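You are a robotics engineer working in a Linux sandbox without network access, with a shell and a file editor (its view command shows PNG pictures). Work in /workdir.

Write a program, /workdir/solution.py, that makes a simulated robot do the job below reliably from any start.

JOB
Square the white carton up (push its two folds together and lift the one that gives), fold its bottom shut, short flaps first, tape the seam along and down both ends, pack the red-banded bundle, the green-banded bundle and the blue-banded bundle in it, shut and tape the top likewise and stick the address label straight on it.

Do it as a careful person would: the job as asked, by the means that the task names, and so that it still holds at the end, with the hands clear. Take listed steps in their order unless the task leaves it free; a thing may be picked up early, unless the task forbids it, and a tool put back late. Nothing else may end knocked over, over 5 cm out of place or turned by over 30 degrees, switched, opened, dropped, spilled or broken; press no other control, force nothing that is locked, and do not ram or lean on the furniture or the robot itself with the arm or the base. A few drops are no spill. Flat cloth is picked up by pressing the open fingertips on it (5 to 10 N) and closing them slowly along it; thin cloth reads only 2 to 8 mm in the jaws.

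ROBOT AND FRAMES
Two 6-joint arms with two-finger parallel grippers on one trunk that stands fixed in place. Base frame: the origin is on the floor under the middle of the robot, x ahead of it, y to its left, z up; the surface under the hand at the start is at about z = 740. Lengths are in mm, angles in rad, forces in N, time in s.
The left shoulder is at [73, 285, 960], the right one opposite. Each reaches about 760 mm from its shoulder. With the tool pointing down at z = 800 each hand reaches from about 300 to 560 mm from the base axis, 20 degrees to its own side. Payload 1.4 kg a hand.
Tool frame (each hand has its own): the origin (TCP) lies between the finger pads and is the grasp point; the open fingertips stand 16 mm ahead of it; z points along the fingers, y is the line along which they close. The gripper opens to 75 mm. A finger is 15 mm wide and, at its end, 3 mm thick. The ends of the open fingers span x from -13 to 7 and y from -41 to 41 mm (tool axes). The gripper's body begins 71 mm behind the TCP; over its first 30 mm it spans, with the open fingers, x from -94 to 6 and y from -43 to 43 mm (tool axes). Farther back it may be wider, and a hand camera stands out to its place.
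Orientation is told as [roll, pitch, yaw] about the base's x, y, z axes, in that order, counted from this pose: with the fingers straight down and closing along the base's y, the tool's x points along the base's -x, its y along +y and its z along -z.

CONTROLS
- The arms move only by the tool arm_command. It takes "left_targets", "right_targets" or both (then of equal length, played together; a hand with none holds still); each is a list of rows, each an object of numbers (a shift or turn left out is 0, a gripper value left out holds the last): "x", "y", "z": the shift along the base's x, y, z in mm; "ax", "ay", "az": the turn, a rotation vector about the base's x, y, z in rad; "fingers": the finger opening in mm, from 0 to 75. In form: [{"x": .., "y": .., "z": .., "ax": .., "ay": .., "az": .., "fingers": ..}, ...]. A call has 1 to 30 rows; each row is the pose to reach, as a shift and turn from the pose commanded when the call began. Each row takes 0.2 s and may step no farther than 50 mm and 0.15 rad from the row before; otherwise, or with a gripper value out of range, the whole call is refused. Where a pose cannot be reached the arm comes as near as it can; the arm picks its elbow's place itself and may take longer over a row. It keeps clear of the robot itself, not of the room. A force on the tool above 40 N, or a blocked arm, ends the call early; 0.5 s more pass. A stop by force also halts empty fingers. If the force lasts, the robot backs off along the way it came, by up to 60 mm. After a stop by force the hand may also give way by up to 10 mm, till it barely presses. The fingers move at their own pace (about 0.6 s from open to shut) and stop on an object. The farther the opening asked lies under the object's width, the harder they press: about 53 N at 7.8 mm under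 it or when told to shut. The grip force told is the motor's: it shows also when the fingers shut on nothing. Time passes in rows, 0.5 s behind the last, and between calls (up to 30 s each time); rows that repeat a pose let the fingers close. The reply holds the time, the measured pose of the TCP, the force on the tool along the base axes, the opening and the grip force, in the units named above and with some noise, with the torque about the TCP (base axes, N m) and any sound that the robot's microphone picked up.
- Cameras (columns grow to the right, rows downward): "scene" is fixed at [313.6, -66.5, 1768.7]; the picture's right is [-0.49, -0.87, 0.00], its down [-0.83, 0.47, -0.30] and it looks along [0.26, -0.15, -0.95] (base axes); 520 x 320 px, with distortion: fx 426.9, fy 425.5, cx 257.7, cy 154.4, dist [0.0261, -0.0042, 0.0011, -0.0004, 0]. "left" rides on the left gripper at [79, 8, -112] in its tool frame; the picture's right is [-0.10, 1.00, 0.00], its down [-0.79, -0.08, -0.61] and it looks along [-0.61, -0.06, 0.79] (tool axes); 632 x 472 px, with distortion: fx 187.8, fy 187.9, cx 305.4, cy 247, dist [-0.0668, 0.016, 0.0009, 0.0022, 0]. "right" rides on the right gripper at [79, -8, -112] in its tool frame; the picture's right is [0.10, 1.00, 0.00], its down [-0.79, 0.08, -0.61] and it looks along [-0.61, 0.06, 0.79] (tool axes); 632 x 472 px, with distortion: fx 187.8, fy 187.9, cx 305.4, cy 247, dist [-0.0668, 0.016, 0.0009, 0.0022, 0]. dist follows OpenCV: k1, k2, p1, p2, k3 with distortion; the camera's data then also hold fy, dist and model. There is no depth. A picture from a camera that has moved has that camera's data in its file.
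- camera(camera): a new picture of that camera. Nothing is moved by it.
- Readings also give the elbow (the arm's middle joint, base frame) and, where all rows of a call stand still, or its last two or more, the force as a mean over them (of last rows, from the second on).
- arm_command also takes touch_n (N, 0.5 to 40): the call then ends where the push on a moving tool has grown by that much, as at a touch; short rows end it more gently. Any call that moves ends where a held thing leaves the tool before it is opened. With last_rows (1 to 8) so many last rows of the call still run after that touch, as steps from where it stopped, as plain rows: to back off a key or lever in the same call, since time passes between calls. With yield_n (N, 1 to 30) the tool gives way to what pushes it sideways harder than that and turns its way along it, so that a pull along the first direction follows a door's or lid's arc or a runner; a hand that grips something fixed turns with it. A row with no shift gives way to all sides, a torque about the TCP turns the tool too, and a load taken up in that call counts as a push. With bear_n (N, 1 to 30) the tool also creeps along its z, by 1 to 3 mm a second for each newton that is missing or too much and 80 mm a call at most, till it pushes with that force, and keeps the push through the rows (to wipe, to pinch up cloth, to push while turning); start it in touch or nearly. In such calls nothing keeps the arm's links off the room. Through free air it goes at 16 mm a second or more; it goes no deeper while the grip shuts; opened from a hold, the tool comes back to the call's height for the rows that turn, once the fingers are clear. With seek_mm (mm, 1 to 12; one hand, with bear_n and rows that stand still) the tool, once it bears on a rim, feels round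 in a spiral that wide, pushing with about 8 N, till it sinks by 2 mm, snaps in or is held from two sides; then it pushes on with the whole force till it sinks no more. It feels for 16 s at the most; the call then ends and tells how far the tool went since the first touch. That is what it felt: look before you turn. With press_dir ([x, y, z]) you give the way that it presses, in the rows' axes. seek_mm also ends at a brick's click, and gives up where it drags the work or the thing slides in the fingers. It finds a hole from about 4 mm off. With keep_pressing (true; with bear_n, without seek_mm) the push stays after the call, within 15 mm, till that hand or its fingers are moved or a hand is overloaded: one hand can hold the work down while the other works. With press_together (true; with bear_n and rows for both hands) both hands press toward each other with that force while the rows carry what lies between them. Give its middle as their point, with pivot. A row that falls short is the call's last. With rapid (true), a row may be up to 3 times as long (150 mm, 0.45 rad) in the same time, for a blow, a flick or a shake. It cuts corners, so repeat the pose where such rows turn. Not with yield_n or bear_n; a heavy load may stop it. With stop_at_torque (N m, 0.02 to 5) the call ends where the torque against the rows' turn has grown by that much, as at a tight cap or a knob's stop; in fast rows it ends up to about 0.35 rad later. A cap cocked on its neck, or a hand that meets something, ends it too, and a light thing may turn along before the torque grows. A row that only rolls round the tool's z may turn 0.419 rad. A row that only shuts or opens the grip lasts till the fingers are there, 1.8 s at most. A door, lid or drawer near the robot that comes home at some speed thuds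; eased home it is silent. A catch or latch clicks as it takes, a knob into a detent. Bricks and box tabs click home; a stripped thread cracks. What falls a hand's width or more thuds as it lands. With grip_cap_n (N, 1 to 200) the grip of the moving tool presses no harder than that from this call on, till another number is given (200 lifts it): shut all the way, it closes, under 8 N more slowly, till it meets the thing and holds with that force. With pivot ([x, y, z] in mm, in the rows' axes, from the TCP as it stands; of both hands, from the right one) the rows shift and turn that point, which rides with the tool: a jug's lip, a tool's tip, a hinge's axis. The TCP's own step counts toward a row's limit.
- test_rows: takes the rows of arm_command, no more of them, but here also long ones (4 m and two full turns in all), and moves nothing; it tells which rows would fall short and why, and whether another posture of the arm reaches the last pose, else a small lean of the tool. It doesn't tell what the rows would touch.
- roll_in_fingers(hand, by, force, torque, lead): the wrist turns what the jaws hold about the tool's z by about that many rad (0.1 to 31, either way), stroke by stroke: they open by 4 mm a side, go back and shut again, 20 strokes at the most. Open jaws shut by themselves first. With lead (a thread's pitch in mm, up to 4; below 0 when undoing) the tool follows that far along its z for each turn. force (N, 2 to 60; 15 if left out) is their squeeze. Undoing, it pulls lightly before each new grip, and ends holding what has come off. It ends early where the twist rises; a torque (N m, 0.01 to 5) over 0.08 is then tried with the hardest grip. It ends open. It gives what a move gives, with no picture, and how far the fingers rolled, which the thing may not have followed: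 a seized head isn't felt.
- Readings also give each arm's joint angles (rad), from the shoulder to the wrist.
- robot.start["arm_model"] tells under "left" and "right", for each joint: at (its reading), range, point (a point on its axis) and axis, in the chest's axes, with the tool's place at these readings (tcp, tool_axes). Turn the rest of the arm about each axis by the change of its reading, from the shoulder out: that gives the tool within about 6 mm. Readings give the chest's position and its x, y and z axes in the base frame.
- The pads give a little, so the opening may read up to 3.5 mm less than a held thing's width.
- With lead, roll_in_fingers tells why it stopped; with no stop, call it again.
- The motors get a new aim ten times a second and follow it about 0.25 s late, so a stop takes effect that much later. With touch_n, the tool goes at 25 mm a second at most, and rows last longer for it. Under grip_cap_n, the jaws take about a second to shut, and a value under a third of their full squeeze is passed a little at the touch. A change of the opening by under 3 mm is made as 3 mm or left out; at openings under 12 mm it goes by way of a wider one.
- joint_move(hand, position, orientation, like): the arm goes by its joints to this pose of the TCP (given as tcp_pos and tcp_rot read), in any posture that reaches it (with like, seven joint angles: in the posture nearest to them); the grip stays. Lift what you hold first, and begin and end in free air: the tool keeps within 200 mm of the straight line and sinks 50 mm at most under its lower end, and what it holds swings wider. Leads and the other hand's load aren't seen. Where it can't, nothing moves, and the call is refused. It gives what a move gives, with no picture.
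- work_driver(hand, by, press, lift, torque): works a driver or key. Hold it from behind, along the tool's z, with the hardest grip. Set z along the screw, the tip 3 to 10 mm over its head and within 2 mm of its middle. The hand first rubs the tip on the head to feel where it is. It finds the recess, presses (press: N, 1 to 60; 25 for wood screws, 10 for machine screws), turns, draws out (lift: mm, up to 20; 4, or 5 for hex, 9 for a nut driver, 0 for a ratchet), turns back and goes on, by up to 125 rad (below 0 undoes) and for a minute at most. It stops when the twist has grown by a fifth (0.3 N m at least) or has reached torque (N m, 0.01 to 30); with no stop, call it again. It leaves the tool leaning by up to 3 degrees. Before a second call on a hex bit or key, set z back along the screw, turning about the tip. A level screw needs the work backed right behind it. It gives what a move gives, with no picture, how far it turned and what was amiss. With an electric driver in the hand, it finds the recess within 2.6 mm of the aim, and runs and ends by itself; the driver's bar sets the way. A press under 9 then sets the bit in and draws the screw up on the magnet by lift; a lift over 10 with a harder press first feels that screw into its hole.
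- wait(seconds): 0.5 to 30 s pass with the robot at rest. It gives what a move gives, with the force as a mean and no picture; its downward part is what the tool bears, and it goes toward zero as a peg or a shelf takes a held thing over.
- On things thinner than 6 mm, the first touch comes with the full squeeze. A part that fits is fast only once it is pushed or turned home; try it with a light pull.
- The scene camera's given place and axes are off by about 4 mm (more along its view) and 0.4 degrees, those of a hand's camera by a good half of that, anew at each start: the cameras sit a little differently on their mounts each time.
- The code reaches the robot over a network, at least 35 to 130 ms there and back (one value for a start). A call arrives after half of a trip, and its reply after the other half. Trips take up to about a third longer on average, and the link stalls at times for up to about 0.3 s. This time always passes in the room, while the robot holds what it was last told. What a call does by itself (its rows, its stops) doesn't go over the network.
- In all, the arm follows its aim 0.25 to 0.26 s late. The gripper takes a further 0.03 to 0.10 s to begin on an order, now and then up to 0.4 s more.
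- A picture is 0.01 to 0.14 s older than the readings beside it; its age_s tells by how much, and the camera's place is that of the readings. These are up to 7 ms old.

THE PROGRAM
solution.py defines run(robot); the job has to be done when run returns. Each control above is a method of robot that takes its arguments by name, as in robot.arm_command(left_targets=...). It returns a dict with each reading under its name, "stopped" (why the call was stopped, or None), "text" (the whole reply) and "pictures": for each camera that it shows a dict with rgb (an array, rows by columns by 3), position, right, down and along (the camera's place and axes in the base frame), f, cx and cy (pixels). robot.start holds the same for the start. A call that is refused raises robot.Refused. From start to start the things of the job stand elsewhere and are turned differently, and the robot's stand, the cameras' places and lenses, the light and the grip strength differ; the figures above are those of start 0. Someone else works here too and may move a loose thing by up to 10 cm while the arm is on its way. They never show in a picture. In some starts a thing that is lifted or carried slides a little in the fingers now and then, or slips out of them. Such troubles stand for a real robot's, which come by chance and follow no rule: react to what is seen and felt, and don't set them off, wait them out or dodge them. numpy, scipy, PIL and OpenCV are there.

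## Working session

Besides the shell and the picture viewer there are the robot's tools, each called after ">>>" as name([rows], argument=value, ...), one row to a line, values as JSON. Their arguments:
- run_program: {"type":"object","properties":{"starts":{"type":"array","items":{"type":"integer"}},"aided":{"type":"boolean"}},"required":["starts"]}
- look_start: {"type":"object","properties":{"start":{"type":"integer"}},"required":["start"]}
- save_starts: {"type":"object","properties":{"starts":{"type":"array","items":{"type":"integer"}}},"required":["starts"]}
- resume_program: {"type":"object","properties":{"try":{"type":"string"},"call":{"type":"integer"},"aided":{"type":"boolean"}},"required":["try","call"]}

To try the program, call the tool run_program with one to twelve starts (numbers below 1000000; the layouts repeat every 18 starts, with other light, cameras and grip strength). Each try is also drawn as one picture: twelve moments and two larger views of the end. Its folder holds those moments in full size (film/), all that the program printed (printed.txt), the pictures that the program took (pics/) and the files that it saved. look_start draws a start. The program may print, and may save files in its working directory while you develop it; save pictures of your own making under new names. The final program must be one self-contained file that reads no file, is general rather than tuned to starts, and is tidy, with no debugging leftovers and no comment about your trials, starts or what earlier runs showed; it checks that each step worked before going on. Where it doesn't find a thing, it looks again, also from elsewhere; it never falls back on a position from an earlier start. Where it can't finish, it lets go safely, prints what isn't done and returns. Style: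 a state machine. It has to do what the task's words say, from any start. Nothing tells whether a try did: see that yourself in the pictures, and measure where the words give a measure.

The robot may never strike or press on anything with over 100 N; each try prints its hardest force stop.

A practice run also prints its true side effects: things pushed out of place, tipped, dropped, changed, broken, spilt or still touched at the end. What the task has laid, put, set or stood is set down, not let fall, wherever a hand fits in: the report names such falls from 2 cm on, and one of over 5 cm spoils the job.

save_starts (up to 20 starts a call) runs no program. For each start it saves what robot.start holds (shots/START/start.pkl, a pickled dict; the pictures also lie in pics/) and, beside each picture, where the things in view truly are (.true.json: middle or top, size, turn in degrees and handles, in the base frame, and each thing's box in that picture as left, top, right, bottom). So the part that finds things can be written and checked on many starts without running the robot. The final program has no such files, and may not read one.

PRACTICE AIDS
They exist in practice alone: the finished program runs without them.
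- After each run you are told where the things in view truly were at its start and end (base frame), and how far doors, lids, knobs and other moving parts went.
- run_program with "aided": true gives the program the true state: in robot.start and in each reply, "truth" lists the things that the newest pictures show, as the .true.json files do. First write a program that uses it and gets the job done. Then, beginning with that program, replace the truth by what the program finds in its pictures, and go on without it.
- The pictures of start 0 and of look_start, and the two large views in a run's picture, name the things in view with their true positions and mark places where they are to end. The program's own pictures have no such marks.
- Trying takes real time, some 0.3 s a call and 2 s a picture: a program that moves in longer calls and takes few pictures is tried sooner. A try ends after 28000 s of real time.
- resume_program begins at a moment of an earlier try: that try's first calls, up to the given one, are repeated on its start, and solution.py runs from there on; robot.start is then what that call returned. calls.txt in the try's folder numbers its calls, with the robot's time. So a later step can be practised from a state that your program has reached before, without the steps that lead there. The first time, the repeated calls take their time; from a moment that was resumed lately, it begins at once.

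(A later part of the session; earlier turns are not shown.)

>>> run_program(starts=[199,200,201,203,204,206,207,208,210,213,214,215])

```text
start 199: the program ran to its end; ended at 1476 s after 728 calls; force stops 0; side effects: none; picture: runs/123_start199/film.png
truly, at the start (base frame, mm): white carton middle [402.0, -203.0, 742.0], turned -107.0 degrees; red-banded bundle middle [689.0, 39.0, 757.0], turned 144.0 degrees; white carton inside top [360.0, -190.0, 818.0], turned -107.0 degrees; green-banded bundle middle [497.0, -15.0, 757.0], turned 33.0 degrees; blue-banded bundle middle [592.0, -75.0, 757.0], turned -135.0 degrees; address label middle [763.0, -82.0, 815.0], turned -155.0 degrees; white carton back bottom flap middle [274.0, -321.0, 751.0], turned to 0.0 degrees (shut 90.0, open 0.0); white carton front bottom flap middle [317.0, -177.0, 742.0], turned to 0.0 degrees (shut 90.0, open 0.0); white carton left bottom flap middle [331.0, -145.0, 748.0], turned to 0.0 degrees (shut 90.0, open 0.0); white carton back wall middle [359.0, -346.0, 751.0], turned to 178.0 degrees (shut 90.0, open 0.0); white carton right bottom flap middle [268.0, -356.0, 744.0], turned to -0.0 degrees (shut 90.0, open 0.0); white carton left wall middle [412.0, -169.0, 748.0], turned to 2.0 degrees (shut 90.0, open 0.0); white carton right wall middle [349.0, -380.0, 744.0], turned to 2.0 degrees (shut 90.0, open 0.0); white carton back top flap middle [444.0, -372.0, 751.0], turned to 0.0 degrees (shut 90.0, open 0.0); white carton front top flap middle [487.0, -228.0, 742.0], turned to 0.0 degrees (shut 90.0, open 0.0); white carton left top flap middle [494.0, -193.0, 748.0], turned to 0.0 degrees (shut 90.0, open 0.0)
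truly, at the end (base frame, mm): white carton middle [407.0, -199.0, 792.0], turned 65.0 degrees; address label middle [452.0, -219.0, 845.0], turned 153.0 degrees; white carton left top flap middle [447.0, -295.0, 839.0], turned to 89.7 degrees (shut 90.0, open 0.0); white carton left wall middle [432.0, -331.0, 792.0], turned to 88.2 degrees (shut 90.0, open 0.0); red tape gun middle [199.0, -571.0, 769.0], turned -13.0 degrees; white carton front top flap middle [442.0, -215.0, 843.0], turned to 90.0 degrees (shut 90.0, open 0.0); white carton back top flap middle [514.0, -243.0, 843.0], turned to 89.7 degrees (shut 90.0, open 0.0)
truly, parts that move: white carton back bottom flap turns from 90 (shut) to 0 (open) degrees: 0 at the start, -3.6 to 90.3 on the way, 90 at the end; white carton front bottom flap turns from 90 (shut) to 0 (open) degrees: 0 at the start, -1.6 to 90 on the way, 90 at the end; white carton left bottom flap turns from 90 (shut) to 0 (open) degrees: 0 at the start, -5.2 to 101.6 on the way, 89.7 at the end; white carton back wall turns from 90 (shut) to 0 (open) degrees: 178 at the start, 45 to 178 on the way, 91.8 at the end; white carton right bottom flap turns from 90 (shut) to 0 (open) degrees: -0 at the start, -0 to 106.4 on the way, 89.7 at the end; white carton left wall turns from 90 (shut) to 0 (open) degrees: 2 at the start, 2 to 135 on the way, 88.2 at the end; white carton right wall turns from 90 (shut) to 0 (open) degrees: 2 at the start, 2 to 135 on the way, 88.2 at the end; white carton back top flap turns from 90 (shut) to 0 (open) degrees: 0 at the start, -1.4 to 90.3 on the way, 89.7 at the end
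The carton is packed, taped and labelled.

start 200: the program ran to its end; ended at 1644 s after 896 calls; force stops 0; side effects: none; picture: runs/123_start200/film.png
truly, at the start (base frame, mm): red-banded bundle middle [573.0, 25.0, 757.0], turned 38.0 degrees; white carton inside top [370.0, -274.0, 818.0], turned -159.0 degrees; green-banded bundle middle [546.0, -172.0, 757.0], turned -129.0 degrees; blue-banded bundle middle [599.0, -282.0, 757.0], turned 128.0 degrees; address label middle [667.0, -33.0, 815.0], turned -127.0 degrees; white carton left wall middle [418.0, -303.0, 748.0], turned to 2.0 degrees (shut 90.0, open 0.0); white carton front bottom flap middle [354.0, -232.0, 742.0], turned to 0.0 degrees (shut 90.0, open 0.0); white carton back wall middle [245.0, -368.0, 751.0], turned to 178.0 degrees (shut 90.0, open 0.0); white carton left bottom flap middle [388.0, -224.0, 748.0], turned to 0.0 degrees (shut 90.0, open 0.0); white carton back bottom flap middle [214.0, -285.0, 751.0], turned to 0.0 degrees (shut 90.0, open 0.0); white carton front top flap middle [417.0, -399.0, 742.0], turned to 0.0 degrees (shut 90.0, open 0.0); white carton left top flap middle [448.0, -383.0, 748.0], turned to 0.0 degrees (shut 90.0, open 0.0); white carton right bottom flap middle [182.0, -301.0, 744.0], turned to -0.0 degrees (shut 90.0, open 0.0); white carton back top flap middle [277.0, -451.0, 751.0], turned to 0.0 degrees (shut 90.0, open 0.0); white carton right top flap middle [242.0, -460.0, 744.0], turned to -0.0 degrees (shut 90.0, open 0.0); red tape gun middle [200.0, -585.0, 769.0], turned -48.0 degrees
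truly, at the end (base frame, mm): white carton middle [354.0, -194.0, 792.0], turned 86.0 degrees; address label middle [398.0, -200.0, 845.0], turned 176.0 degrees; white carton left top flap middle [427.0, -273.0, 839.0], turned to 89.8 degrees (shut 90.0, open 0.0); white carton left wall middle [424.0, -311.0, 792.0], turned to 90.5 degrees (shut 90.0, open 0.0); white carton front top flap middle [392.0, -197.0, 843.0], turned to 90.1 degrees (shut 90.0, open 0.0); red tape gun middle [177.0, -586.0, 769.0], turned -28.0 degrees; white carton back top flap middle [469.0, -203.0, 843.0], turned to 89.7 degrees (shut 90.0, open 0.0); white carton right top flap middle [435.0, -126.0, 839.0], turned to 89.8 degrees (shut 90.0, open 0.0)
truly, parts that move: white carton left wall turns from 90 (shut) to 0 (open) degrees: 2 at the start, 2 to 135 on the way, 90.5 at the end; white carton front bottom flap turns from 90 (shut) to 0 (open) degrees: 0 at the start, -1.6 to 90.3 on the way, 90 at the end; white carton back wall turns from 90 (shut) to 0 (open) degrees: 178 at the start, 45 to 178 on the way, 89.5 at the end; white carton left bottom flap turns from 90 (shut) to 0 (open) degrees: 0 at the start, -5.6 to 99.9 on the way, 89.7 at the end; white carton back bottom flap turns from 90 (shut) to 0 (open) degrees: 0 at the start, -3.5 to 90.3 on the way, 90 at the end; white carton front top flap turns from 90 (shut) to 0 (open) degrees: 0 at the start, -1.9 to 90.3 on the way, 90.1 at the end; white carton left top flap turns from 90 (shut) to 0 (open) degrees: 0 at the start, 0 to 98.3 on the way, 89.8 at the end; white carton right bottom flap turns from 90 (shut) to 0 (open) degrees: -0 at the start, -0 to 100 on the way, 89.7 at the end
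shelve: the green-banded bundle lies beyond this grip
shelve: something has slipped from the right hand
The carton is packed, taped and labelled.

start 201: the program ran to its end; ended at 1308 s after 674 calls; force stops 0; side effects: none; picture: runs/123_start201/film.png
truly, at the start (base frame, mm): white carton middle [305.0, -297.0, 742.0], turned -97.0 degrees; red-banded bundle middle [530.0, 49.0, 757.0], turned 23.0 degrees; white carton inside top [260.0, -292.0, 818.0], turned -97.0 degrees; green-banded bundle middle [372.0, -62.0, 757.0], turned -128.0 degrees; blue-banded bundle middle [519.0, -120.0, 757.0], turned -28.0 degrees; address label middle [632.0, -171.0, 815.0], turned -129.0 degrees; white carton left wall middle [309.0, -262.0, 748.0], turned to 2.0 degrees (shut 90.0, open 0.0); white carton left bottom flap middle [225.0, -252.0, 748.0], turned to 0.0 degrees (shut 90.0, open 0.0); white carton front bottom flap middle [217.0, -286.0, 742.0], turned to 0.0 degrees (shut 90.0, open 0.0); white carton left top flap middle [393.0, -272.0, 748.0], turned to 0.0 degrees (shut 90.0, open 0.0); white carton front top flap middle [393.0, -308.0, 742.0], turned to 0.0 degrees (shut 90.0, open 0.0); white carton back wall middle [287.0, -446.0, 751.0], turned to 178.0 degrees (shut 90.0, open 0.0); white carton back bottom flap middle [199.0, -435.0, 751.0], turned to 0.0 degrees (shut 90.0, open 0.0); white carton back top flap middle [375.0, -456.0, 751.0], turned to 0.0 degrees (shut 90.0, open 0.0); red tape gun middle [63.0, -574.0, 769.0], turned -25.0 degrees; carton leaflet middle [597.0, -544.0, 873.0], turned -139.0 degrees
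truly, at the end (base frame, mm): white carton middle [297.0, -244.0, 792.0], turned 82.0 degrees; address label middle [335.0, -254.0, 845.0], turned 171.0 degrees; white carton left top flap middle [363.0, -330.0, 839.0], turned to 89.7 degrees (shut 90.0, open 0.0); white carton front top flap middle [335.0, -249.0, 843.0], turned to 90.0 degrees (shut 90.0, open 0.0); white carton left wall middle [357.0, -368.0, 792.0], turned to 91.5 degrees (shut 90.0, open 0.0); white carton back top flap middle [411.0, -265.0, 843.0], turned to 89.9 degrees (shut 90.0, open 0.0); white carton right top flap middle [383.0, -184.0, 839.0], turned to 89.7 degrees (shut 90.0, open 0.0); white carton back wall middle [449.0, -270.0, 792.0], turned to 88.5 degrees (shut 90.0, open 0.0); carton leaflet middle [597.0, -544.0, 873.0], turned -139.0 degrees; red tape gun middle [62.0, -575.0, 769.0], turned -24.0 degrees
truly, parts that move: white carton left wall turns from 90 (shut) to 0 (open) degrees: 2 at the start, 2 to 135 on the way, 91.5 at the end; white carton left bottom flap turns from 90 (shut) to 0 (open) degrees: 0 at the start, -5.9 to 98.8 on the way, 89.7 at the end; white carton front bottom flap turns from 90 (shut) to 0 (open) degrees: 0 at the start, -1.8 to 90.3 on the way, 90 at the end; white carton left top flap turns from 90 (shut) to 0 (open) degrees: 0 at the start, 0 to 92.2 on the way, 89.7 at the end; white carton front top flap turns from 90 (shut) to 0 (open) degrees: 0 at the start, -2.4 to 90.3 on the way, 90 at the end; white carton back wall turns from 90 (shut) to 0 (open) degrees: 178 at the start, 45 to 178 on the way, 88.5 at the end; white carton back bottom flap turns from 90 (shut) to 0 (open) degrees: 0 at the start, -4.1 to 90.1 on the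 way, 90 at the end; white carton back top flap turns from 90 (shut) to 0 (open) degrees: 0 at the start, -2.8 to 90.1 on the way, 89.9 at the end
The carton is packed, taped and labelled.

start 203: the program ran to its end; ended at 1528 s after 789 calls; force stops 1, the hardest at 40 N; side effects: none; picture: runs/123_start203/film.png
truly, at the start (base frame, mm): red-banded bundle middle [563.0, 204.0, 757.0], turned -50.0 degrees; white carton inside top [319.0, -46.0, 818.0], turned -144.0 degrees; green-banded bundle middle [488.0, 94.0, 757.0], turned 78.0 degrees; blue-banded bundle middle [564.0, -19.0, 757.0], turned 108.0 degrees; address label middle [679.0, 99.0, 815.0], turned -129.0 degrees; carton leaflet middle [606.0, -317.0, 873.0], turned -119.0 degrees; white carton back top flap middle [275.0, -242.0, 751.0], turned to 0.0 degrees (shut 90.0, open 0.0); white carton front top flap middle [397.0, -154.0, 742.0], turned to 0.0 degrees (shut 90.0, open 0.0); white carton left top flap middle [423.0, -131.0, 748.0], turned to 0.0 degrees (shut 90.0, open 0.0); white carton left bottom flap middle [323.0, 7.0, 748.0], turned to 0.0 degrees (shut 90.0, open 0.0); white carton back wall middle [223.0, -170.0, 751.0], turned to 178.0 degrees (shut 90.0, open 0.0); white carton front bottom flap middle [293.0, -10.0, 742.0], turned to 0.0 degrees (shut 90.0, open 0.0); white carton left wall middle [373.0, -62.0, 748.0], turned to 2.0 degrees (shut 90.0, open 0.0); red tape gun middle [110.0, -450.0, 769.0], turned -22.0 degrees; white carton back bottom flap middle [171.0, -98.0, 751.0], turned to 0.0 degrees (shut 90.0, open 0.0); label feeder middle [699.0, 83.0, 777.0], turned -129.0 degrees
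truly, at the end (base frame, mm): white carton middle [336.0, -192.0, 792.0], turned 89.0 degrees; address label middle [384.0, -191.0, 845.0], turned 180.0 degrees; white carton left top flap middle [411.0, -267.0, 839.0], turned to 89.7 degrees (shut 90.0, open 0.0); red tape gun middle [175.0, -464.0, 769.0], turned 3.0 degrees; white carton left wall middle [411.0, -305.0, 792.0], turned to 90.0 degrees (shut 90.0, open 0.0); white carton front top flap middle [374.0, -193.0, 843.0], turned to 90.0 degrees (shut 90.0, open 0.0); white carton back top flap middle [452.0, -194.0, 843.0], turned to 89.8 degrees (shut 90.0, open 0.0)
truly, parts that move: white carton back top flap turns from 90 (shut) to 0 (open) degrees: 0 at the start, -2.4 to 90.3 on the way, 89.8 at the end; white carton front top flap turns from 90 (shut) to 0 (open) degrees: 0 at the start, -0.2 to 90.3 on the way, 90 at the end; white carton left top flap turns from 90 (shut) to 0 (open) degrees: 0 at the start, 0 to 98.7 on the way, 89.7 at the end; white carton left bottom flap turns from 90 (shut) to 0 (open) degrees: 0 at the start, -5.4 to 101.8 on the way, 89.7 at the end; white carton back wall turns from 90 (shut) to 0 (open) degrees: 178 at the start, 45 to 178 on the way, 90 at the end; white carton front bottom flap turns from 90 (shut) to 0 (open) degrees: 0 at the start, -1.9 to 90 on the way, 90 at the end; white carton left wall turns from 90 (shut) to 0 (open) degrees: 2 at the start, 2 to 135 on the way, 90 at the end; white carton back bottom flap turns from 90 (shut) to 0 (open) degrees: 0 at the start, -3.9 to 90.3 on the way, 90 at the end
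square_up: a move was cut short: stopped in row 3 (right hand): the force on the tool passed its limit at 40 N (the readings are from after the stop); the commanded pose is now the measured one
return_gun: the tape gun was not gripped
return_gun: the tape gun was not gripped
The carton is packed, taped and labelled.

start 204: the program ran to its end; ended at 1482 s after 742 calls; force stops 0; side effects: none; picture: runs/123_start204/film.png
truly, at the start (base frame, mm): red-banded bundle middle [506.0, -210.0, 757.0], turned -76.0 degrees; white carton inside top [280.0, -216.0, 818.0], turned -135.0 degrees; green-banded bundle middle [407.0, -18.0, 757.0], turned 102.0 degrees; blue-banded bundle middle [508.0, 81.0, 757.0], turned -119.0 degrees; address label middle [590.0, -110.0, 815.0], turned -135.0 degrees; white carton left wall middle [336.0, -223.0, 748.0], turned to 2.0 degrees (shut 90.0, open 0.0); white carton left bottom flap middle [276.0, -163.0, 748.0], turned to 0.0 degrees (shut 90.0, open 0.0); white carton back wall middle [205.0, -354.0, 751.0], turned to 178.0 degrees (shut 90.0, open 0.0); white carton left top flap middle [396.0, -283.0, 748.0], turned to 0.0 degrees (shut 90.0, open 0.0); white carton front bottom flap middle [248.0, -185.0, 742.0], turned to 0.0 degrees (shut 90.0, open 0.0); white carton front top flap middle [374.0, -310.0, 742.0], turned to 0.0 degrees (shut 90.0, open 0.0); white carton back bottom flap middle [142.0, -291.0, 751.0], turned to 0.0 degrees (shut 90.0, open 0.0); white carton back top flap middle [268.0, -416.0, 751.0], turned to 0.0 degrees (shut 90.0, open 0.0); carton leaflet middle [505.0, -547.0, 873.0], turned -135.0 degrees; label feeder middle [609.0, -128.0, 777.0], turned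 -135.0 degrees; red tape gun middle [30.0, -548.0, 769.0], turned -35.0 degrees
truly, at the end (base frame, mm): white carton middle [343.0, -228.0, 792.0], turned 88.0 degrees; address label middle [385.0, -228.0, 845.0], turned 177.0 degrees; white carton left top flap middle [415.0, -301.0, 839.0], turned to 89.7 degrees (shut 90.0, open 0.0); white carton front top flap middle [381.0, -229.0, 843.0], turned to 89.9 degrees (shut 90.0, open 0.0); white carton left wall middle [415.0, -340.0, 792.0], turned to 87.4 degrees (shut 90.0, open 0.0); carton leaflet middle [505.0, -547.0, 873.0], turned -135.0 degrees; white carton back top flap middle [458.0, -226.0, 843.0], turned to 89.8 degrees (shut 90.0, open 0.0); white carton right top flap middle [424.0, -154.0, 839.0], turned to 89.7 degrees (shut 90.0, open 0.0); red tape gun middle [28.0, -549.0, 769.0], turned -34.0 degrees
truly, parts that move: white carton left wall turns from 90 (shut) to 0 (open) degrees: 2 at the start, 2 to 135 on the way, 87.4 at the end; white carton left bottom flap turns from 90 (shut) to 0 (open) degrees: 0 at the start, -5.4 to 99.5 on the way, 89.7 at the end; white carton back wall turns from 90 (shut) to 0 (open) degrees: 178 at the start, 45 to 178 on the way, 92.6 at the end; white carton left top flap turns from 90 (shut) to 0 (open) degrees: 0 at the start, 0 to 97.2 on the way, 89.7 at the end; white carton front bottom flap turns from 90 (shut) to 0 (open) degrees: 0 at the start, -1.5 to 90 on the way, 90 at the end; white carton front top flap turns from 90 (shut) to 0 (open) degrees: 0 at the start, -5.9 to 90.3 on the way, 89.9 at the end; white carton back bottom flap turns from 90 (shut) to 0 (open) degrees: 0 at the start, -4.6 to 90.1 on the way, 90 at the end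; white carton back top flap turns from 90 (shut) to 0 (open) degrees: 0 at the start, -1.6 to 90.1 on the way, 89.8 at the end
The carton is packed, taped and labelled.

start 206: the program ran to its end; ended at 1786 s after 880 calls; force stops 0; side effects: none; picture: runs/123_start206/film.png
truly, at the start (base frame, mm): white carton middle [256.0, -212.0, 742.0], turned -128.0 degrees; red-banded bundle middle [496.0, 60.0, 757.0], turned -149.0 degrees; white carton inside top [221.0, -184.0, 818.0], turned -128.0 degrees; green-banded bundle middle [533.0, -80.0, 757.0], turned 131.0 degrees; blue-banded bundle middle [448.0, -121.0, 757.0], turned -61.0 degrees; address label middle [660.0, -149.0, 815.0], turned -109.0 degrees; white carton left top flap middle [345.0, -237.0, 748.0], turned to 0.0 degrees (shut 90.0, open 0.0); white carton front top flap middle [326.0, -267.0, 742.0], turned to 0.0 degrees (shut 90.0, open 0.0); white carton left wall middle [278.0, -184.0, 748.0], turned to 2.0 degrees (shut 90.0, open 0.0); carton leaflet middle [509.0, -487.0, 873.0], turned -126.0 degrees; white carton back top flap middle [232.0, -384.0, 751.0], turned to 0.0 degrees (shut 90.0, open 0.0); white carton left bottom flap middle [212.0, -131.0, 748.0], turned to 0.0 degrees (shut 90.0, open 0.0); white carton back wall middle [163.0, -329.0, 751.0], turned to 178.0 degrees (shut 90.0, open 0.0); white carton front bottom flap middle [187.0, -156.0, 742.0], turned to 0.0 degrees (shut 90.0, open 0.0); white carton back bottom flap middle [93.0, -274.0, 751.0], turned to 0.0 degrees (shut 90.0, open 0.0); label feeder middle [684.0, -158.0, 777.0], turned -109.0 degrees
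truly, at the end (base frame, mm): white carton middle [235.0, -263.0, 793.0], turned 105.0 degrees; address label middle [274.0, -251.0, 845.0], turned -165.0 degrees; white carton left top flap middle [326.0, -311.0, 839.0], turned to 89.7 degrees (shut 90.0, open 0.0); white carton front top flap middle [272.0, -253.0, 843.0], turned to 89.9 degrees (shut 90.0, open 0.0); white carton left wall middle [338.0, -348.0, 792.0], turned to 87.4 degrees (shut 90.0, open 0.0); white carton back top flap middle [345.0, -227.0, 843.0], turned to 89.8 degrees (shut 90.0, open 0.0); carton leaflet middle [510.0, -487.0, 873.0], turned -126.0 degrees; white carton right top flap middle [291.0, -168.0, 839.0], turned to 89.7 degrees (shut 90.0, open 0.0); white carton back wall middle [382.0, -217.0, 792.0], turned to 92.6 degrees (shut 90.0, open 0.0)
truly, parts that move: white carton left top flap turns from 90 (shut) to 0 (open) degrees: 0 at the start, 0 to 97.3 on the way, 89.7 at the end; white carton front top flap turns from 90 (shut) to 0 (open) degrees: 0 at the start, -2 to 90.3 on the way, 89.9 at the end; white carton left wall turns from 90 (shut) to 0 (open) degrees: 2 at the start, 2 to 135 on the way, 87.4 at the end; white carton back top flap turns from 90 (shut) to 0 (open) degrees: 0 at the start, -2.6 to 90.1 on the way, 89.8 at the end; white carton left bottom flap turns from 90 (shut) to 0 (open) degrees: 0 at the start, -5.3 to 97.6 on the way, 89.7 at the end; white carton back wall turns from 90 (shut) to 0 (open) degrees: 178 at the start, 45 to 178 on the way, 92.6 at the end; white carton front bottom flap turns from 90 (shut) to 0 (open) degrees: 0 at the start, -2.5 to 90 on the way, 89.9 at the end; white carton back bottom flap turns from 90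 (shut) to 0 (open) degrees: 0 at the start, -5 to 90.3 on the way, 90 at the end
stand_up: the carton's flap was not gripped
fold_long: a flap does not give
The carton is packed, taped and labelled.

start 207: the program ran to its end; ended at 671 s after 326 calls; force stops 1, the hardest at 40 N; side effects: bundle red is still touched; bundle blue is still touched; picture: runs/123_start207/film.png
truly, at the start (base frame, mm): red-banded bundle middle [495.0, 30.0, 757.0], turned 66.0 degrees; white carton inside top [345.0, -142.0, 818.0], turned -135.0 degrees; green-banded bundle middle [691.0, 24.0, 757.0], turned -104.0 degrees; blue-banded bundle middle [598.0, -149.0, 757.0], turned -34.0 degrees; address label middle [735.0, -76.0, 815.0], turned -134.0 degrees; white carton back wall middle [271.0, -280.0, 751.0], turned to 178.0 degrees (shut 90.0, open 0.0); white carton back top flap middle [334.0, -343.0, 751.0], turned to 0.0 degrees (shut 90.0, open 0.0); white carton back bottom flap middle [208.0, -218.0, 751.0], turned to 0.0 degrees (shut 90.0, open 0.0); white carton left wall middle [401.0, -149.0, 748.0], turned to 2.0 degrees (shut 90.0, open 0.0); white carton front top flap middle [439.0, -236.0, 742.0], turned to 0.0 degrees (shut 90.0, open 0.0); white carton front bottom flap middle [313.0, -111.0, 742.0], turned to 0.0 degrees (shut 90.0, open 0.0); white carton left top flap middle [461.0, -208.0, 748.0], turned to 0.0 degrees (shut 90.0, open 0.0); white carton left bottom flap middle [341.0, -89.0, 748.0], turned to 0.0 degrees (shut 90.0, open 0.0); carton leaflet middle [576.0, -476.0, 873.0], turned -135.0 degrees; red tape gun middle [146.0, -551.0, 769.0], turned -23.0 degrees
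truly, at the end (base frame, mm): white carton middle [376.0, -174.0, 742.0], turned -135.0 degrees; red-banded bundle middle [121.0, -8.0, 873.0], turned -14.0 degrees; white carton inside top [345.0, -142.0, 818.0], turned -135.0 degrees; green-banded bundle middle [630.0, -148.0, 767.0], turned -101.0 degrees; blue-banded bundle middle [122.0, -104.0, 873.0], turned 165.0 degrees; address label middle [735.0, -76.0, 815.0], turned -134.0 degrees; white carton back top flap middle [334.0, -343.0, 751.0], turned to 0.0 degrees (shut 90.0, open 0.0); red tape gun middle [146.0, -551.0, 769.0], turned -23.0 degrees; white carton back wall middle [271.0, -280.0, 751.0], turned to 178.0 degrees (shut 90.0, open 0.0); carton leaflet middle [576.0, -476.0, 873.0], turned -135.0 degrees; white carton back bottom flap middle [208.0, -218.0, 751.0], turned to 0.0 degrees (shut 90.0, open 0.0)
truly, parts that move: white carton back wall turns from 90 (shut) to 0 (open) degrees: 178 at the start, 178 to 178 on the way, 178 at the end; white carton back top flap turns from 90 (shut) to 0 (open) degrees: 0 at the start, 0 to 0 on the way, 0 at the end; white carton back bottom flap turns from 90 (shut) to 0 (open) degrees: 0 at the start, 0 to 0 on the way, 0 at the end; white carton left wall turns from 90 (shut) to 0 (open) degrees: 2 at the start, 2 to 2 on the way, 2 at the end; white carton front top flap turns from 90 (shut) to 0 (open) degrees: 0 at the start, 0 to 0 on the way, 0 at the end; white carton front bottom flap turns from 90 (shut) to 0 (open) degrees: 0 at the start, 0 to 0 on the way, 0 at the end; white carton left top flap turns from 90 (shut) to 0 (open) degrees: 0 at the start, 0 to 0 on the way, 0 at the end; white carton left bottom flap turns from 90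 (shut) to 0 (open) degrees: 0 at the start, 0 to 0 on the way, 0 at the end
shelve: the green-banded bundle is not where it was
shelve: the green-banded bundle is not where it was
shelve: the green-banded bundle is not where it was
shelve: the green-banded bundle is not where it was
shelve: a move was cut short: stopped in row 9 (left hand): the force on the tool passed its limit at 40 N (the readings are from after the stop); the commanded pose is now the measured one
shelve: the green-banded bundle is not where it was
Not done: squaring the carton up, shutting and taping its bottom, packing the red-banded bundle, packing the green-banded bundle, packing the blue-banded bundle, shutting and taping its top, sticking the label on

start 208: the program ran to its end; ended at 1431 s after 722 calls; force stops 0; side effects: none; picture: runs/123_start208/film.png
truly, at the start (base frame, mm): white carton middle [350.0, -273.0, 742.0], turned -122.0 degrees; red-banded bundle middle [695.0, -18.0, 757.0], turned -32.0 degrees; white carton inside top [312.0, -249.0, 818.0], turned -122.0 degrees; green-banded bundle middle [455.0, -52.0, 757.0], turned 50.0 degrees; blue-banded bundle middle [544.0, -158.0, 757.0], turned -145.0 degrees; address label middle [645.0, -217.0, 815.0], turned -109.0 degrees; white carton left bottom flap middle [297.0, -198.0, 748.0], turned to 0.0 degrees (shut 90.0, open 0.0); white carton front bottom flap middle [275.0, -226.0, 742.0], turned to 0.0 degrees (shut 90.0, open 0.0); white carton left wall middle [369.0, -243.0, 748.0], turned to 2.0 degrees (shut 90.0, open 0.0); white carton back bottom flap middle [195.0, -353.0, 751.0], turned to 0.0 degrees (shut 90.0, open 0.0); white carton back wall middle [271.0, -400.0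, 751.0], turned to 178.0 degrees (shut 90.0, open 0.0); white carton left top flap middle [441.0, -288.0, 748.0], turned to 0.0 degrees (shut 90.0, open 0.0); white carton front top flap middle [425.0, -320.0, 742.0], turned to 0.0 degrees (shut 90.0, open 0.0); white carton right bottom flap middle [180.0, -385.0, 744.0], turned to -0.0 degrees (shut 90.0, open 0.0); white carton right wall middle [252.0, -430.0, 744.0], turned to 2.0 degrees (shut 90.0, open 0.0); white carton back top flap middle [346.0, -447.0, 751.0], turned to 0.0 degrees (shut 90.0, open 0.0)
truly, at the end (base frame, mm): white carton middle [294.0, -340.0, 793.0], turned 113.0 degrees; address label middle [334.0, -322.0, 846.0], turned -156.0 degrees; white carton front top flap middle [329.0, -325.0, 843.0], turned to 89.9 degrees (shut 90.0, open 0.0); white carton left top flap middle [394.0, -378.0, 839.0], turned to 89.7 degrees (shut 90.0, open 0.0); white carton back top flap middle [400.0, -295.0, 843.0], turned to 89.5 degrees (shut 90.0, open 0.0); white carton right top flap middle [335.0, -243.0, 839.0], turned to 89.7 degrees (shut 90.0, open 0.0); white carton left wall middle [409.0, -413.0, 792.0], turned to 90.3 degrees (shut 90.0, open 0.0); white carton back wall middle [435.0, -280.0, 792.0], turned to 89.7 degrees (shut 90.0, open 0.0); white carton right wall middle [320.0, -207.0, 792.0], turned to 90.3 degrees (shut 90.0, open 0.0); red tape gun middle [198.0, -623.0, 769.0], turned -47.0 degrees; white carton back bottom flap middle [400.0, -295.0, 742.0], turned to 89.9 degrees (shut 90.0, open 0.0)
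truly, parts that move: white carton left bottom flap turns from 90 (shut) to 0 (open) degrees: 0 at the start, -5.8 to 101.5 on the way, 89.7 at the end; white carton front bottom flap turns from 90 (shut) to 0 (open) degrees: 0 at the start, -1.5 to 90 on the way, 89.9 at the end; white carton left wall turns from 90 (shut) to 0 (open) degrees: 2 at the start, 2 to 135 on the way, 90.3 at the end; white carton back bottom flap turns from 90 (shut) to 0 (open) degrees: 0 at the start, -4 to 90.2 on the way, 89.9 at the end; white carton back wall turns from 90 (shut) to 0 (open) degrees: 178 at the start, 45 to 178 on the way, 89.7 at the end; white carton left top flap turns from 90 (shut) to 0 (open) degrees: 0 at the start, 0 to 97 on the way, 89.7 at the end; white carton front top flap turns from 90 (shut) to 0 (open) degrees: 0 at the start, -1 to 90.3 on the way, 89.9 at the end; white carton right bottom flap turns from 90 (shut) to 0 (open) degrees: -0 at the start, -0 to 107 on the way, 89.7 at the end
The carton is packed, taped and labelled.

start 210: the program ran to its end; ended at 1531 s after 798 calls; force stops 0; side effects: none; picture: runs/123_start210/film.png
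truly, at the start (base frame, mm): red-banded bundle middle [666.0, -38.0, 757.0], turned -79.0 degrees; white carton inside top [321.0, -184.0, 818.0], turned -121.0 degrees; green-banded bundle middle [521.0, -51.0, 757.0], turned 118.0 degrees; blue-banded bundle middle [588.0, -323.0, 757.0], turned 115.0 degrees; address label middle [741.0, -181.0, 815.0], turned -140.0 degrees; white carton back wall middle [282.0, -335.0, 751.0], turned to 178.0 degrees (shut 90.0, open 0.0); white carton front top flap middle [436.0, -253.0, 742.0], turned to 0.0 degrees (shut 90.0, open 0.0); white carton back top flap middle [358.0, -381.0, 751.0], turned to 0.0 degrees (shut 90.0, open 0.0); white carton left wall middle [378.0, -177.0, 748.0], turned to 2.0 degrees (shut 90.0, open 0.0); white carton left top flap middle [450.0, -220.0, 748.0], turned to 0.0 degrees (shut 90.0, open 0.0); white carton left bottom flap middle [305.0, -133.0, 748.0], turned to 0.0 degrees (shut 90.0, open 0.0); white carton front bottom flap middle [284.0, -161.0, 742.0], turned to 0.0 degrees (shut 90.0, open 0.0); white carton back bottom flap middle [206.0, -289.0, 751.0], turned to 0.0 degrees (shut 90.0, open 0.0); red tape gun middle [193.0, -541.0, 769.0], turned -36.0 degrees; carton leaflet middle [653.0, -560.0, 873.0], turned -136.0 degrees; label feeder middle [758.0, -201.0, 777.0], turned -140.0 degrees
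truly, at the end (base frame, mm): white carton middle [292.0, -223.0, 793.0], turned 116.0 degrees; address label middle [389.0, -176.0, 845.0], turned -154.0 degrees; white carton left top flap middle [394.0, -256.0, 839.0], turned to 89.7 degrees (shut 90.0, open 0.0); white carton front top flap middle [326.0, -206.0, 843.0], turned to 89.9 degrees (shut 90.0, open 0.0); white carton left wall middle [411.0, -290.0, 792.0], turned to 90.3 degrees (shut 90.0, open 0.0); red tape gun middle [199.0, -543.0, 769.0], turned -34.0 degrees; white carton back top flap middle [396.0, -173.0, 843.0], turned to 89.7 degrees (shut 90.0, open 0.0); white carton right top flap middle [329.0, -124.0, 839.0], turned to 89.7 degrees (shut 90.0, open 0.0)
truly, parts that move: white carton back wall turns from 90 (shut) to 0 (open) degrees: 178 at the start, 45 to 178 on the way, 89.7 at the end; white carton front top flap turns from 90 (shut) to 0 (open) degrees: 0 at the start, 0 to 90.3 on the way, 89.9 at the end; white carton back top flap turns from 90 (shut) to 0 (open) degrees: 0 at the start, -4.4 to 90.2 on the way, 89.7 at the end; white carton left wall turns from 90 (shut) to 0 (open) degrees: 2 at the start, 2 to 135 on the way, 90.3 at the end; white carton left top flap turns from 90 (shut) to 0 (open) degrees: 0 at the start, 0 to 98.6 on the way, 89.7 at the end; white carton left bottom flap turns from 90 (shut) to 0 (open) degrees: 0 at the start, -5.8 to 94.5 on the way, 89.7 at the end; white carton front bottom flap turns from 90 (shut) to 0 (open) degrees: 0 at the start, -1.6 to 90 on the way, 89.9 at the end; white carton back bottom flap turns from 90 (shut) to 0 (open) degrees: 0 at the start, -3.8 to 90.3 on the way, 89.9 at the end
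shelve: a move was cut short: stopped in row 24 (right hand): the arm was blocked (hand on something outside); the commanded pose is now the measured one
reach_label: a move was cut short: stopped in row 2 (left hand): the arm was blocked (hand on something outside); the commanded pose is now the measured one
The carton is packed, taped and labelled.

start 213: the program ran to its end; ended at 1544 s after 789 calls; force stops 0; side effects: none; picture: runs/123_start213/film.png
truly, at the start (base frame, mm): red-banded bundle middle [480.0, 35.0, 757.0], turned 9.0 degrees; white carton inside top [315.0, -251.0, 818.0], turned -135.0 degrees; green-banded bundle middle [403.0, -64.0, 757.0], turned -131.0 degrees; blue-banded bundle middle [527.0, -207.0, 757.0], turned 146.0 degrees; address label middle [626.0, -145.0, 815.0], turned -135.0 degrees; white carton left wall middle [371.0, -258.0, 748.0], turned to 2.0 degrees (shut 90.0, open 0.0); white carton back wall middle [240.0, -389.0, 751.0], turned to 178.0 degrees (shut 90.0, open 0.0); white carton front bottom flap middle [284.0, -220.0, 742.0], turned to 0.0 degrees (shut 90.0, open 0.0); white carton left bottom flap middle [311.0, -198.0, 748.0], turned to 0.0 degrees (shut 90.0, open 0.0); white carton front top flap middle [409.0, -346.0, 742.0], turned to 0.0 degrees (shut 90.0, open 0.0); white carton left top flap middle [431.0, -318.0, 748.0], turned to 0.0 degrees (shut 90.0, open 0.0); white carton back bottom flap middle [178.0, -326.0, 751.0], turned to 0.0 degrees (shut 90.0, open 0.0); white carton back top flap middle [303.0, -452.0, 751.0], turned to 0.0 degrees (shut 90.0, open 0.0); white carton right bottom flap middle [156.0, -354.0, 744.0], turned to -0.0 degrees (shut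 90.0, open 0.0); carton leaflet middle [540.0, -583.0, 873.0], turned -135.0 degrees; red tape gun middle [66.0, -583.0, 769.0], turned -35.0 degrees
truly, at the end (base frame, mm): white carton middle [367.0, -243.0, 792.0], turned 88.0 degrees; address label middle [409.0, -242.0, 845.0], turned 178.0 degrees; white carton left top flap middle [441.0, -317.0, 839.0], turned to 89.7 degrees (shut 90.0, open 0.0); white carton front top flap middle [405.0, -244.0, 843.0], turned to 90.0 degrees (shut 90.0, open 0.0); white carton left wall middle [441.0, -355.0, 792.0], turned to 88.0 degrees (shut 90.0, open 0.0); white carton back top flap middle [483.0, -242.0, 843.0], turned to 89.6 degrees (shut 90.0, open 0.0); carton leaflet middle [540.0, -583.0, 873.0], turned -135.0 degrees; white carton right top flap middle [448.0, -169.0, 839.0], turned to 89.7 degrees (shut 90.0, open 0.0)
truly, parts that move: white carton left wall turns from 90 (shut) to 0 (open) degrees: 2 at the start, 2 to 135 on the way, 88 at the end; white carton back wall turns from 90 (shut) to 0 (open) degrees: 178 at the start, 45 to 178 on the way, 92 at the end; white carton front bottom flap turns from 90 (shut) to 0 (open) degrees: 0 at the start, -1.5 to 90 on the way, 90 at the end; white carton left bottom flap turns from 90 (shut) to 0 (open) degrees: 0 at the start, -5.6 to 99 on the way, 89.7 at the end; white carton front top flap turns from 90 (shut) to 0 (open) degrees: 0 at the start, 0 to 90.3 on the way, 90 at the end; white carton left top flap turns from 90 (shut) to 0 (open) degrees: 0 at the start, 0 to 98.9 on the way, 89.7 at the end; white carton back bottom flap turns from 90 (shut) to 0 (open) degrees: 0 at the start, -6.1 to 90.3 on the way, 90 at the end; white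 carton back top flap turns from 90 (shut) to 0 (open) degrees: 0 at the start, -1.6 to 90.3 on the way, 89.6 at the end
The carton is packed, taped and labelled.

start 214: the program ran to its end; ended at 1442 s after 715 calls; force stops 0; side effects: none; picture: runs/123_start214/film.png
truly, at the start (base frame, mm): white carton middle [331.0, -301.0, 742.0], turned -124.0 degrees; red-banded bundle middle [580.0, -15.0, 757.0], turned 122.0 degrees; white carton inside top [294.0, -276.0, 818.0], turned -124.0 degrees; green-banded bundle middle [369.0, -58.0, 757.0], turned -133.0 degrees; blue-banded bundle middle [483.0, -144.0, 757.0], turned -157.0 degrees; address label middle [680.0, -128.0, 815.0], turned -164.0 degrees; white carton left bottom flap middle [280.0, -224.0, 748.0], turned to 0.0 degrees (shut 90.0, open 0.0); white carton front bottom flap middle [257.0, -251.0, 742.0], turned to 0.0 degrees (shut 90.0, open 0.0); white carton left wall middle [350.0, -272.0, 748.0], turned to 2.0 degrees (shut 90.0, open 0.0); white carton back bottom flap middle [173.0, -375.0, 751.0], turned to 0.0 degrees (shut 90.0, open 0.0); white carton back wall middle [247.0, -425.0, 751.0], turned to 178.0 degrees (shut 90.0, open 0.0); white carton left top flap middle [421.0, -319.0, 748.0], turned to 0.0 degrees (shut 90.0, open 0.0); white carton front top flap middle [404.0, -350.0, 742.0], turned to 0.0 degrees (shut 90.0, open 0.0); white carton back top flap middle [320.0, -475.0, 751.0], turned to 0.0 degrees (shut 90.0, open 0.0); carton leaflet middle [491.0, -555.0, 873.0], turned -133.0 degrees; red tape gun middle [69.0, -581.0, 769.0], turned -41.0 degrees
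truly, at the end (base frame, mm): white carton middle [318.0, -249.0, 792.0], turned 54.0 degrees; address label middle [355.0, -277.0, 845.0], turned 146.0 degrees; white carton left top flap middle [337.0, -351.0, 839.0], turned to 89.7 degrees (shut 90.0, open 0.0); white carton front top flap middle [349.0, -271.0, 843.0], turned to 89.9 degrees (shut 90.0, open 0.0); white carton back top flap middle [414.0, -313.0, 843.0], turned to 89.7 degrees (shut 90.0, open 0.0); white carton left wall middle [315.0, -382.0, 792.0], turned to 87.9 degrees (shut 90.0, open 0.0); white carton right top flap middle [426.0, -234.0, 839.0], turned to 89.7 degrees (shut 90.0, open 0.0); carton leaflet middle [491.0, -555.0, 873.0], turned -133.0 degrees; white carton back wall middle [445.0, -336.0, 792.0], turned to 92.1 degrees (shut 90.0, open 0.0); red tape gun middle [67.0, -582.0, 769.0], turned -40.0 degrees; white carton right wall middle [448.0, -202.0, 792.0], turned to 87.9 degrees (shut 90.0, open 0.0)
truly, parts that move: white carton left bottom flap turns from 90 (shut) to 0 (open) degrees: 0 at the start, -5.4 to 99.2 on the way, 89.7 at the end; white carton front bottom flap turns from 90 (shut) to 0 (open) degrees: 0 at the start, -1.6 to 90 on the way, 90 at the end; white carton left wall turns from 90 (shut) to 0 (open) degrees: 2 at the start, 2 to 135 on the way, 87.9 at the end; white carton back bottom flap turns from 90 (shut) to 0 (open) degrees: 0 at the start, -3.6 to 90.3 on the way, 90 at the end; white carton back wall turns from 90 (shut) to 0 (open) degrees: 178 at the start, 45 to 178 on the way, 92.1 at the end; white carton left top flap turns from 90 (shut) to 0 (open) degrees: 0 at the start, 0 to 98.2 on the way, 89.7 at the end; white carton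 front top flap turns from 90 (shut) to 0 (open) degrees: 0 at the start, 0 to 90.3 on the way, 89.9 at the end; white carton back top flap turns from 90 (shut) to 0 (open) degrees: 0 at the start, -1.5 to 90 on the way, 89.7 at the end
shelve: the red-banded bundle is not where it was
The carton is packed, taped and labelled.

start 215: the program ran to its end; ended at 1293 s after 693 calls; force stops 0; side effects: bundle green is still touched; bundle blue is still touched; red-banded bundle was let fall 2 cm into its place; picture: runs/123_start215/film.png
truly, at the start (base frame, mm): red-banded bundle middle [671.0, -99.0, 757.0], turned 14.0 degrees; white carton inside top [348.0, -271.0, 818.0], turned -117.0 degrees; green-banded bundle middle [536.0, -51.0, 757.0], turned 14.0 degrees; blue-banded bundle middle [632.0, -246.0, 757.0], turned -13.0 degrees; address label middle [773.0, -175.0, 815.0], turned -120.0 degrees; white carton left wall middle [404.0, -260.0, 748.0], turned to 2.0 degrees (shut 90.0, open 0.0); white carton front bottom flap middle [309.0, -251.0, 742.0], turned to 0.0 degrees (shut 90.0, open 0.0); white carton left bottom flap middle [329.0, -221.0, 748.0], turned to 0.0 degrees (shut 90.0, open 0.0); white carton back wall middle [319.0, -425.0, 751.0], turned to 178.0 degrees (shut 90.0, open 0.0); white carton left top flap middle [480.0, -299.0, 748.0], turned to 0.0 degrees (shut 90.0, open 0.0); white carton front top flap middle [467.0, -332.0, 742.0], turned to 0.0 degrees (shut 90.0, open 0.0); white carton back bottom flap middle [240.0, -384.0, 751.0], turned to 0.0 degrees (shut 90.0, open 0.0); white carton back top flap middle [398.0, -466.0, 751.0], turned to 0.0 degrees (shut 90.0, open 0.0); carton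 leaflet middle [643.0, -530.0, 873.0], turned -140.0 degrees; red tape gun middle [238.0, -651.0, 769.0], turned -44.0 degrees
truly, at the end (base frame, mm): white carton middle [388.0, -176.0, 793.0], turned 92.0 degrees; green-banded bundle middle [121.0, 93.0, 873.0], turned -16.0 degrees; blue-banded bundle middle [115.0, -101.0, 873.0], turned 15.0 degrees; address label middle [773.0, -175.0, 815.0], turned -120.0 degrees; white carton left top flap middle [469.0, -288.0, 878.0], turned to 0.0 degrees (shut 90.0, open 0.0); white carton front top flap middle [389.0, -176.0, 882.0], turned to -0.1 degrees (shut 90.0, open 0.0); red tape gun middle [241.0, -601.0, 769.0], turned -7.0 degrees; white carton left wall middle [468.0, -288.0, 793.0], turned to 92.0 degrees (shut 90.0, open 0.0); white carton right top flap middle [462.0, -65.0, 878.0], turned to 0.0 degrees (shut 90.0, open 0.0); white carton back top flap middle [542.0, -177.0, 881.0], turned to 1.0 degrees (shut 90.0, open 0.0)
truly, parts that move: white carton left wall turns from 90 (shut) to 0 (open) degrees: 2 at the start, 2 to 135 on the way, 92 at the end; white carton front bottom flap turns from 90 (shut) to 0 (open) degrees: 0 at the start, -1.5 to 90 on the way, 89.8 at the end; white carton left bottom flap turns from 90 (shut) to 0 (open) degrees: 0 at the start, -5.4 to 101.3 on the way, 89.7 at the end; white carton back wall turns from 90 (shut) to 0 (open) degrees: 178 at the start, 45 to 178 on the way, 88 at the end; white carton left top flap turns from 90 (shut) to 0 (open) degrees: 0 at the start, 0 to 0 on the way, 0 at the end; white carton front top flap turns from 90 (shut) to 0 (open) degrees: 0 at the start, -4 to 4.2 on the way, -0.1 at the end; white carton back bottom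 flap turns from 90 (shut) to 0 (open) degrees: 0 at the start, -8.5 to 90.3 on the way, 89.8 at the end; white carton back top flap turns from 90 (shut) to 0 (open) degrees: 0 at the start, -1 to 4.8 on the way, 1 at the end
pack: the green-banded bundle does not go in
pack: the green-banded bundle does not go in
pack: the green-banded bundle does not go in
pack: the green-banded bundle is not where it was
pack: the green-banded bundle does not go in
pack: the green-banded bundle does not go in
Not done: packing the green-banded bundle, packing the blue-banded bundle, shutting and taping its top, sticking the label on
```

```bash
cd /workdir; cat /tmp/ps.txt | cut -c1-130 | head -4; wc -l /tmp/inj.txt; grep -B1 '!' /tmp/inj.txt | cut -c1-190 | head -70; ls runs/123_start207 runs/123_start207/film; ls runs/123_start207/pics/*.png | wc -l
```

```text
USER       PID %CPU %MEM    VSZ   RSS TTY      STAT START   TIME COMMAND
81 /tmp/inj.txt
396 tape 9/25 follow<roll<tape<enter_<work => check_tape review_flaps line_up 2s
     ! check_tape: Failed the tape does not run along the seam 
396 tape 15/25 run_along<travel<g<tape<enter_ => check_tape review_flaps line_up 5s
     ! check_tape: Failed the tape does not run along the seam 
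396 tape 21/25 follow<roll<roll_steadied<tape<enter_ => check_tape review_flaps line_up 5s
     ! check_tape: Failed the tape does not run along the seam 
432 put_gun_down 2/6 follow<move<g<lay_gun<put_gun_down => check_tape review_flaps line_up 7s
     ! check_tape: Failed the tape does not run along the seam 
432 put_gun_down 4/6 follow<move<g<lay_gun<put_gun_down => check_tape review_flaps line_up 9s
     ! check_tape: Failed the tape does not run along the seam 
432 put_gun_down 5/6 grip<lay_gun<put_gun_down<enter_<work => check_tape review_flaps line_up 6s
     ! check_tape: Failed the tape does not run along the seam 
--
667 tape 9/25 follow<roll<tape<enter_<work => check_tape review_flaps line_up 6s
     ! check_tape: Failed the tape does not run along the seam 
667 tape 15/25 run_along<travel<g<tape<enter_ => check_tape review_flaps line_up 11s
     ! check_tape: Failed the tape does not run along the seam 
667 tape 21/25 follow<roll<roll_steadied<tape<enter_ => check_tape review_flaps line_up 17s
     ! check_tape: Failed the tape does not run along the seam 
runs/123_start207:
calls.txt
film
film.png
pics
printed.txt
solution.py

runs/123_start207/film:
00_0s.png
01_39s.png
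02_68s.png
03_96s.png
04_120s.png
05_168s.png
06_230s.png
07_290s.png
08_363s.png
09_455s.png
10_563s.png
11_671s.png
67
```

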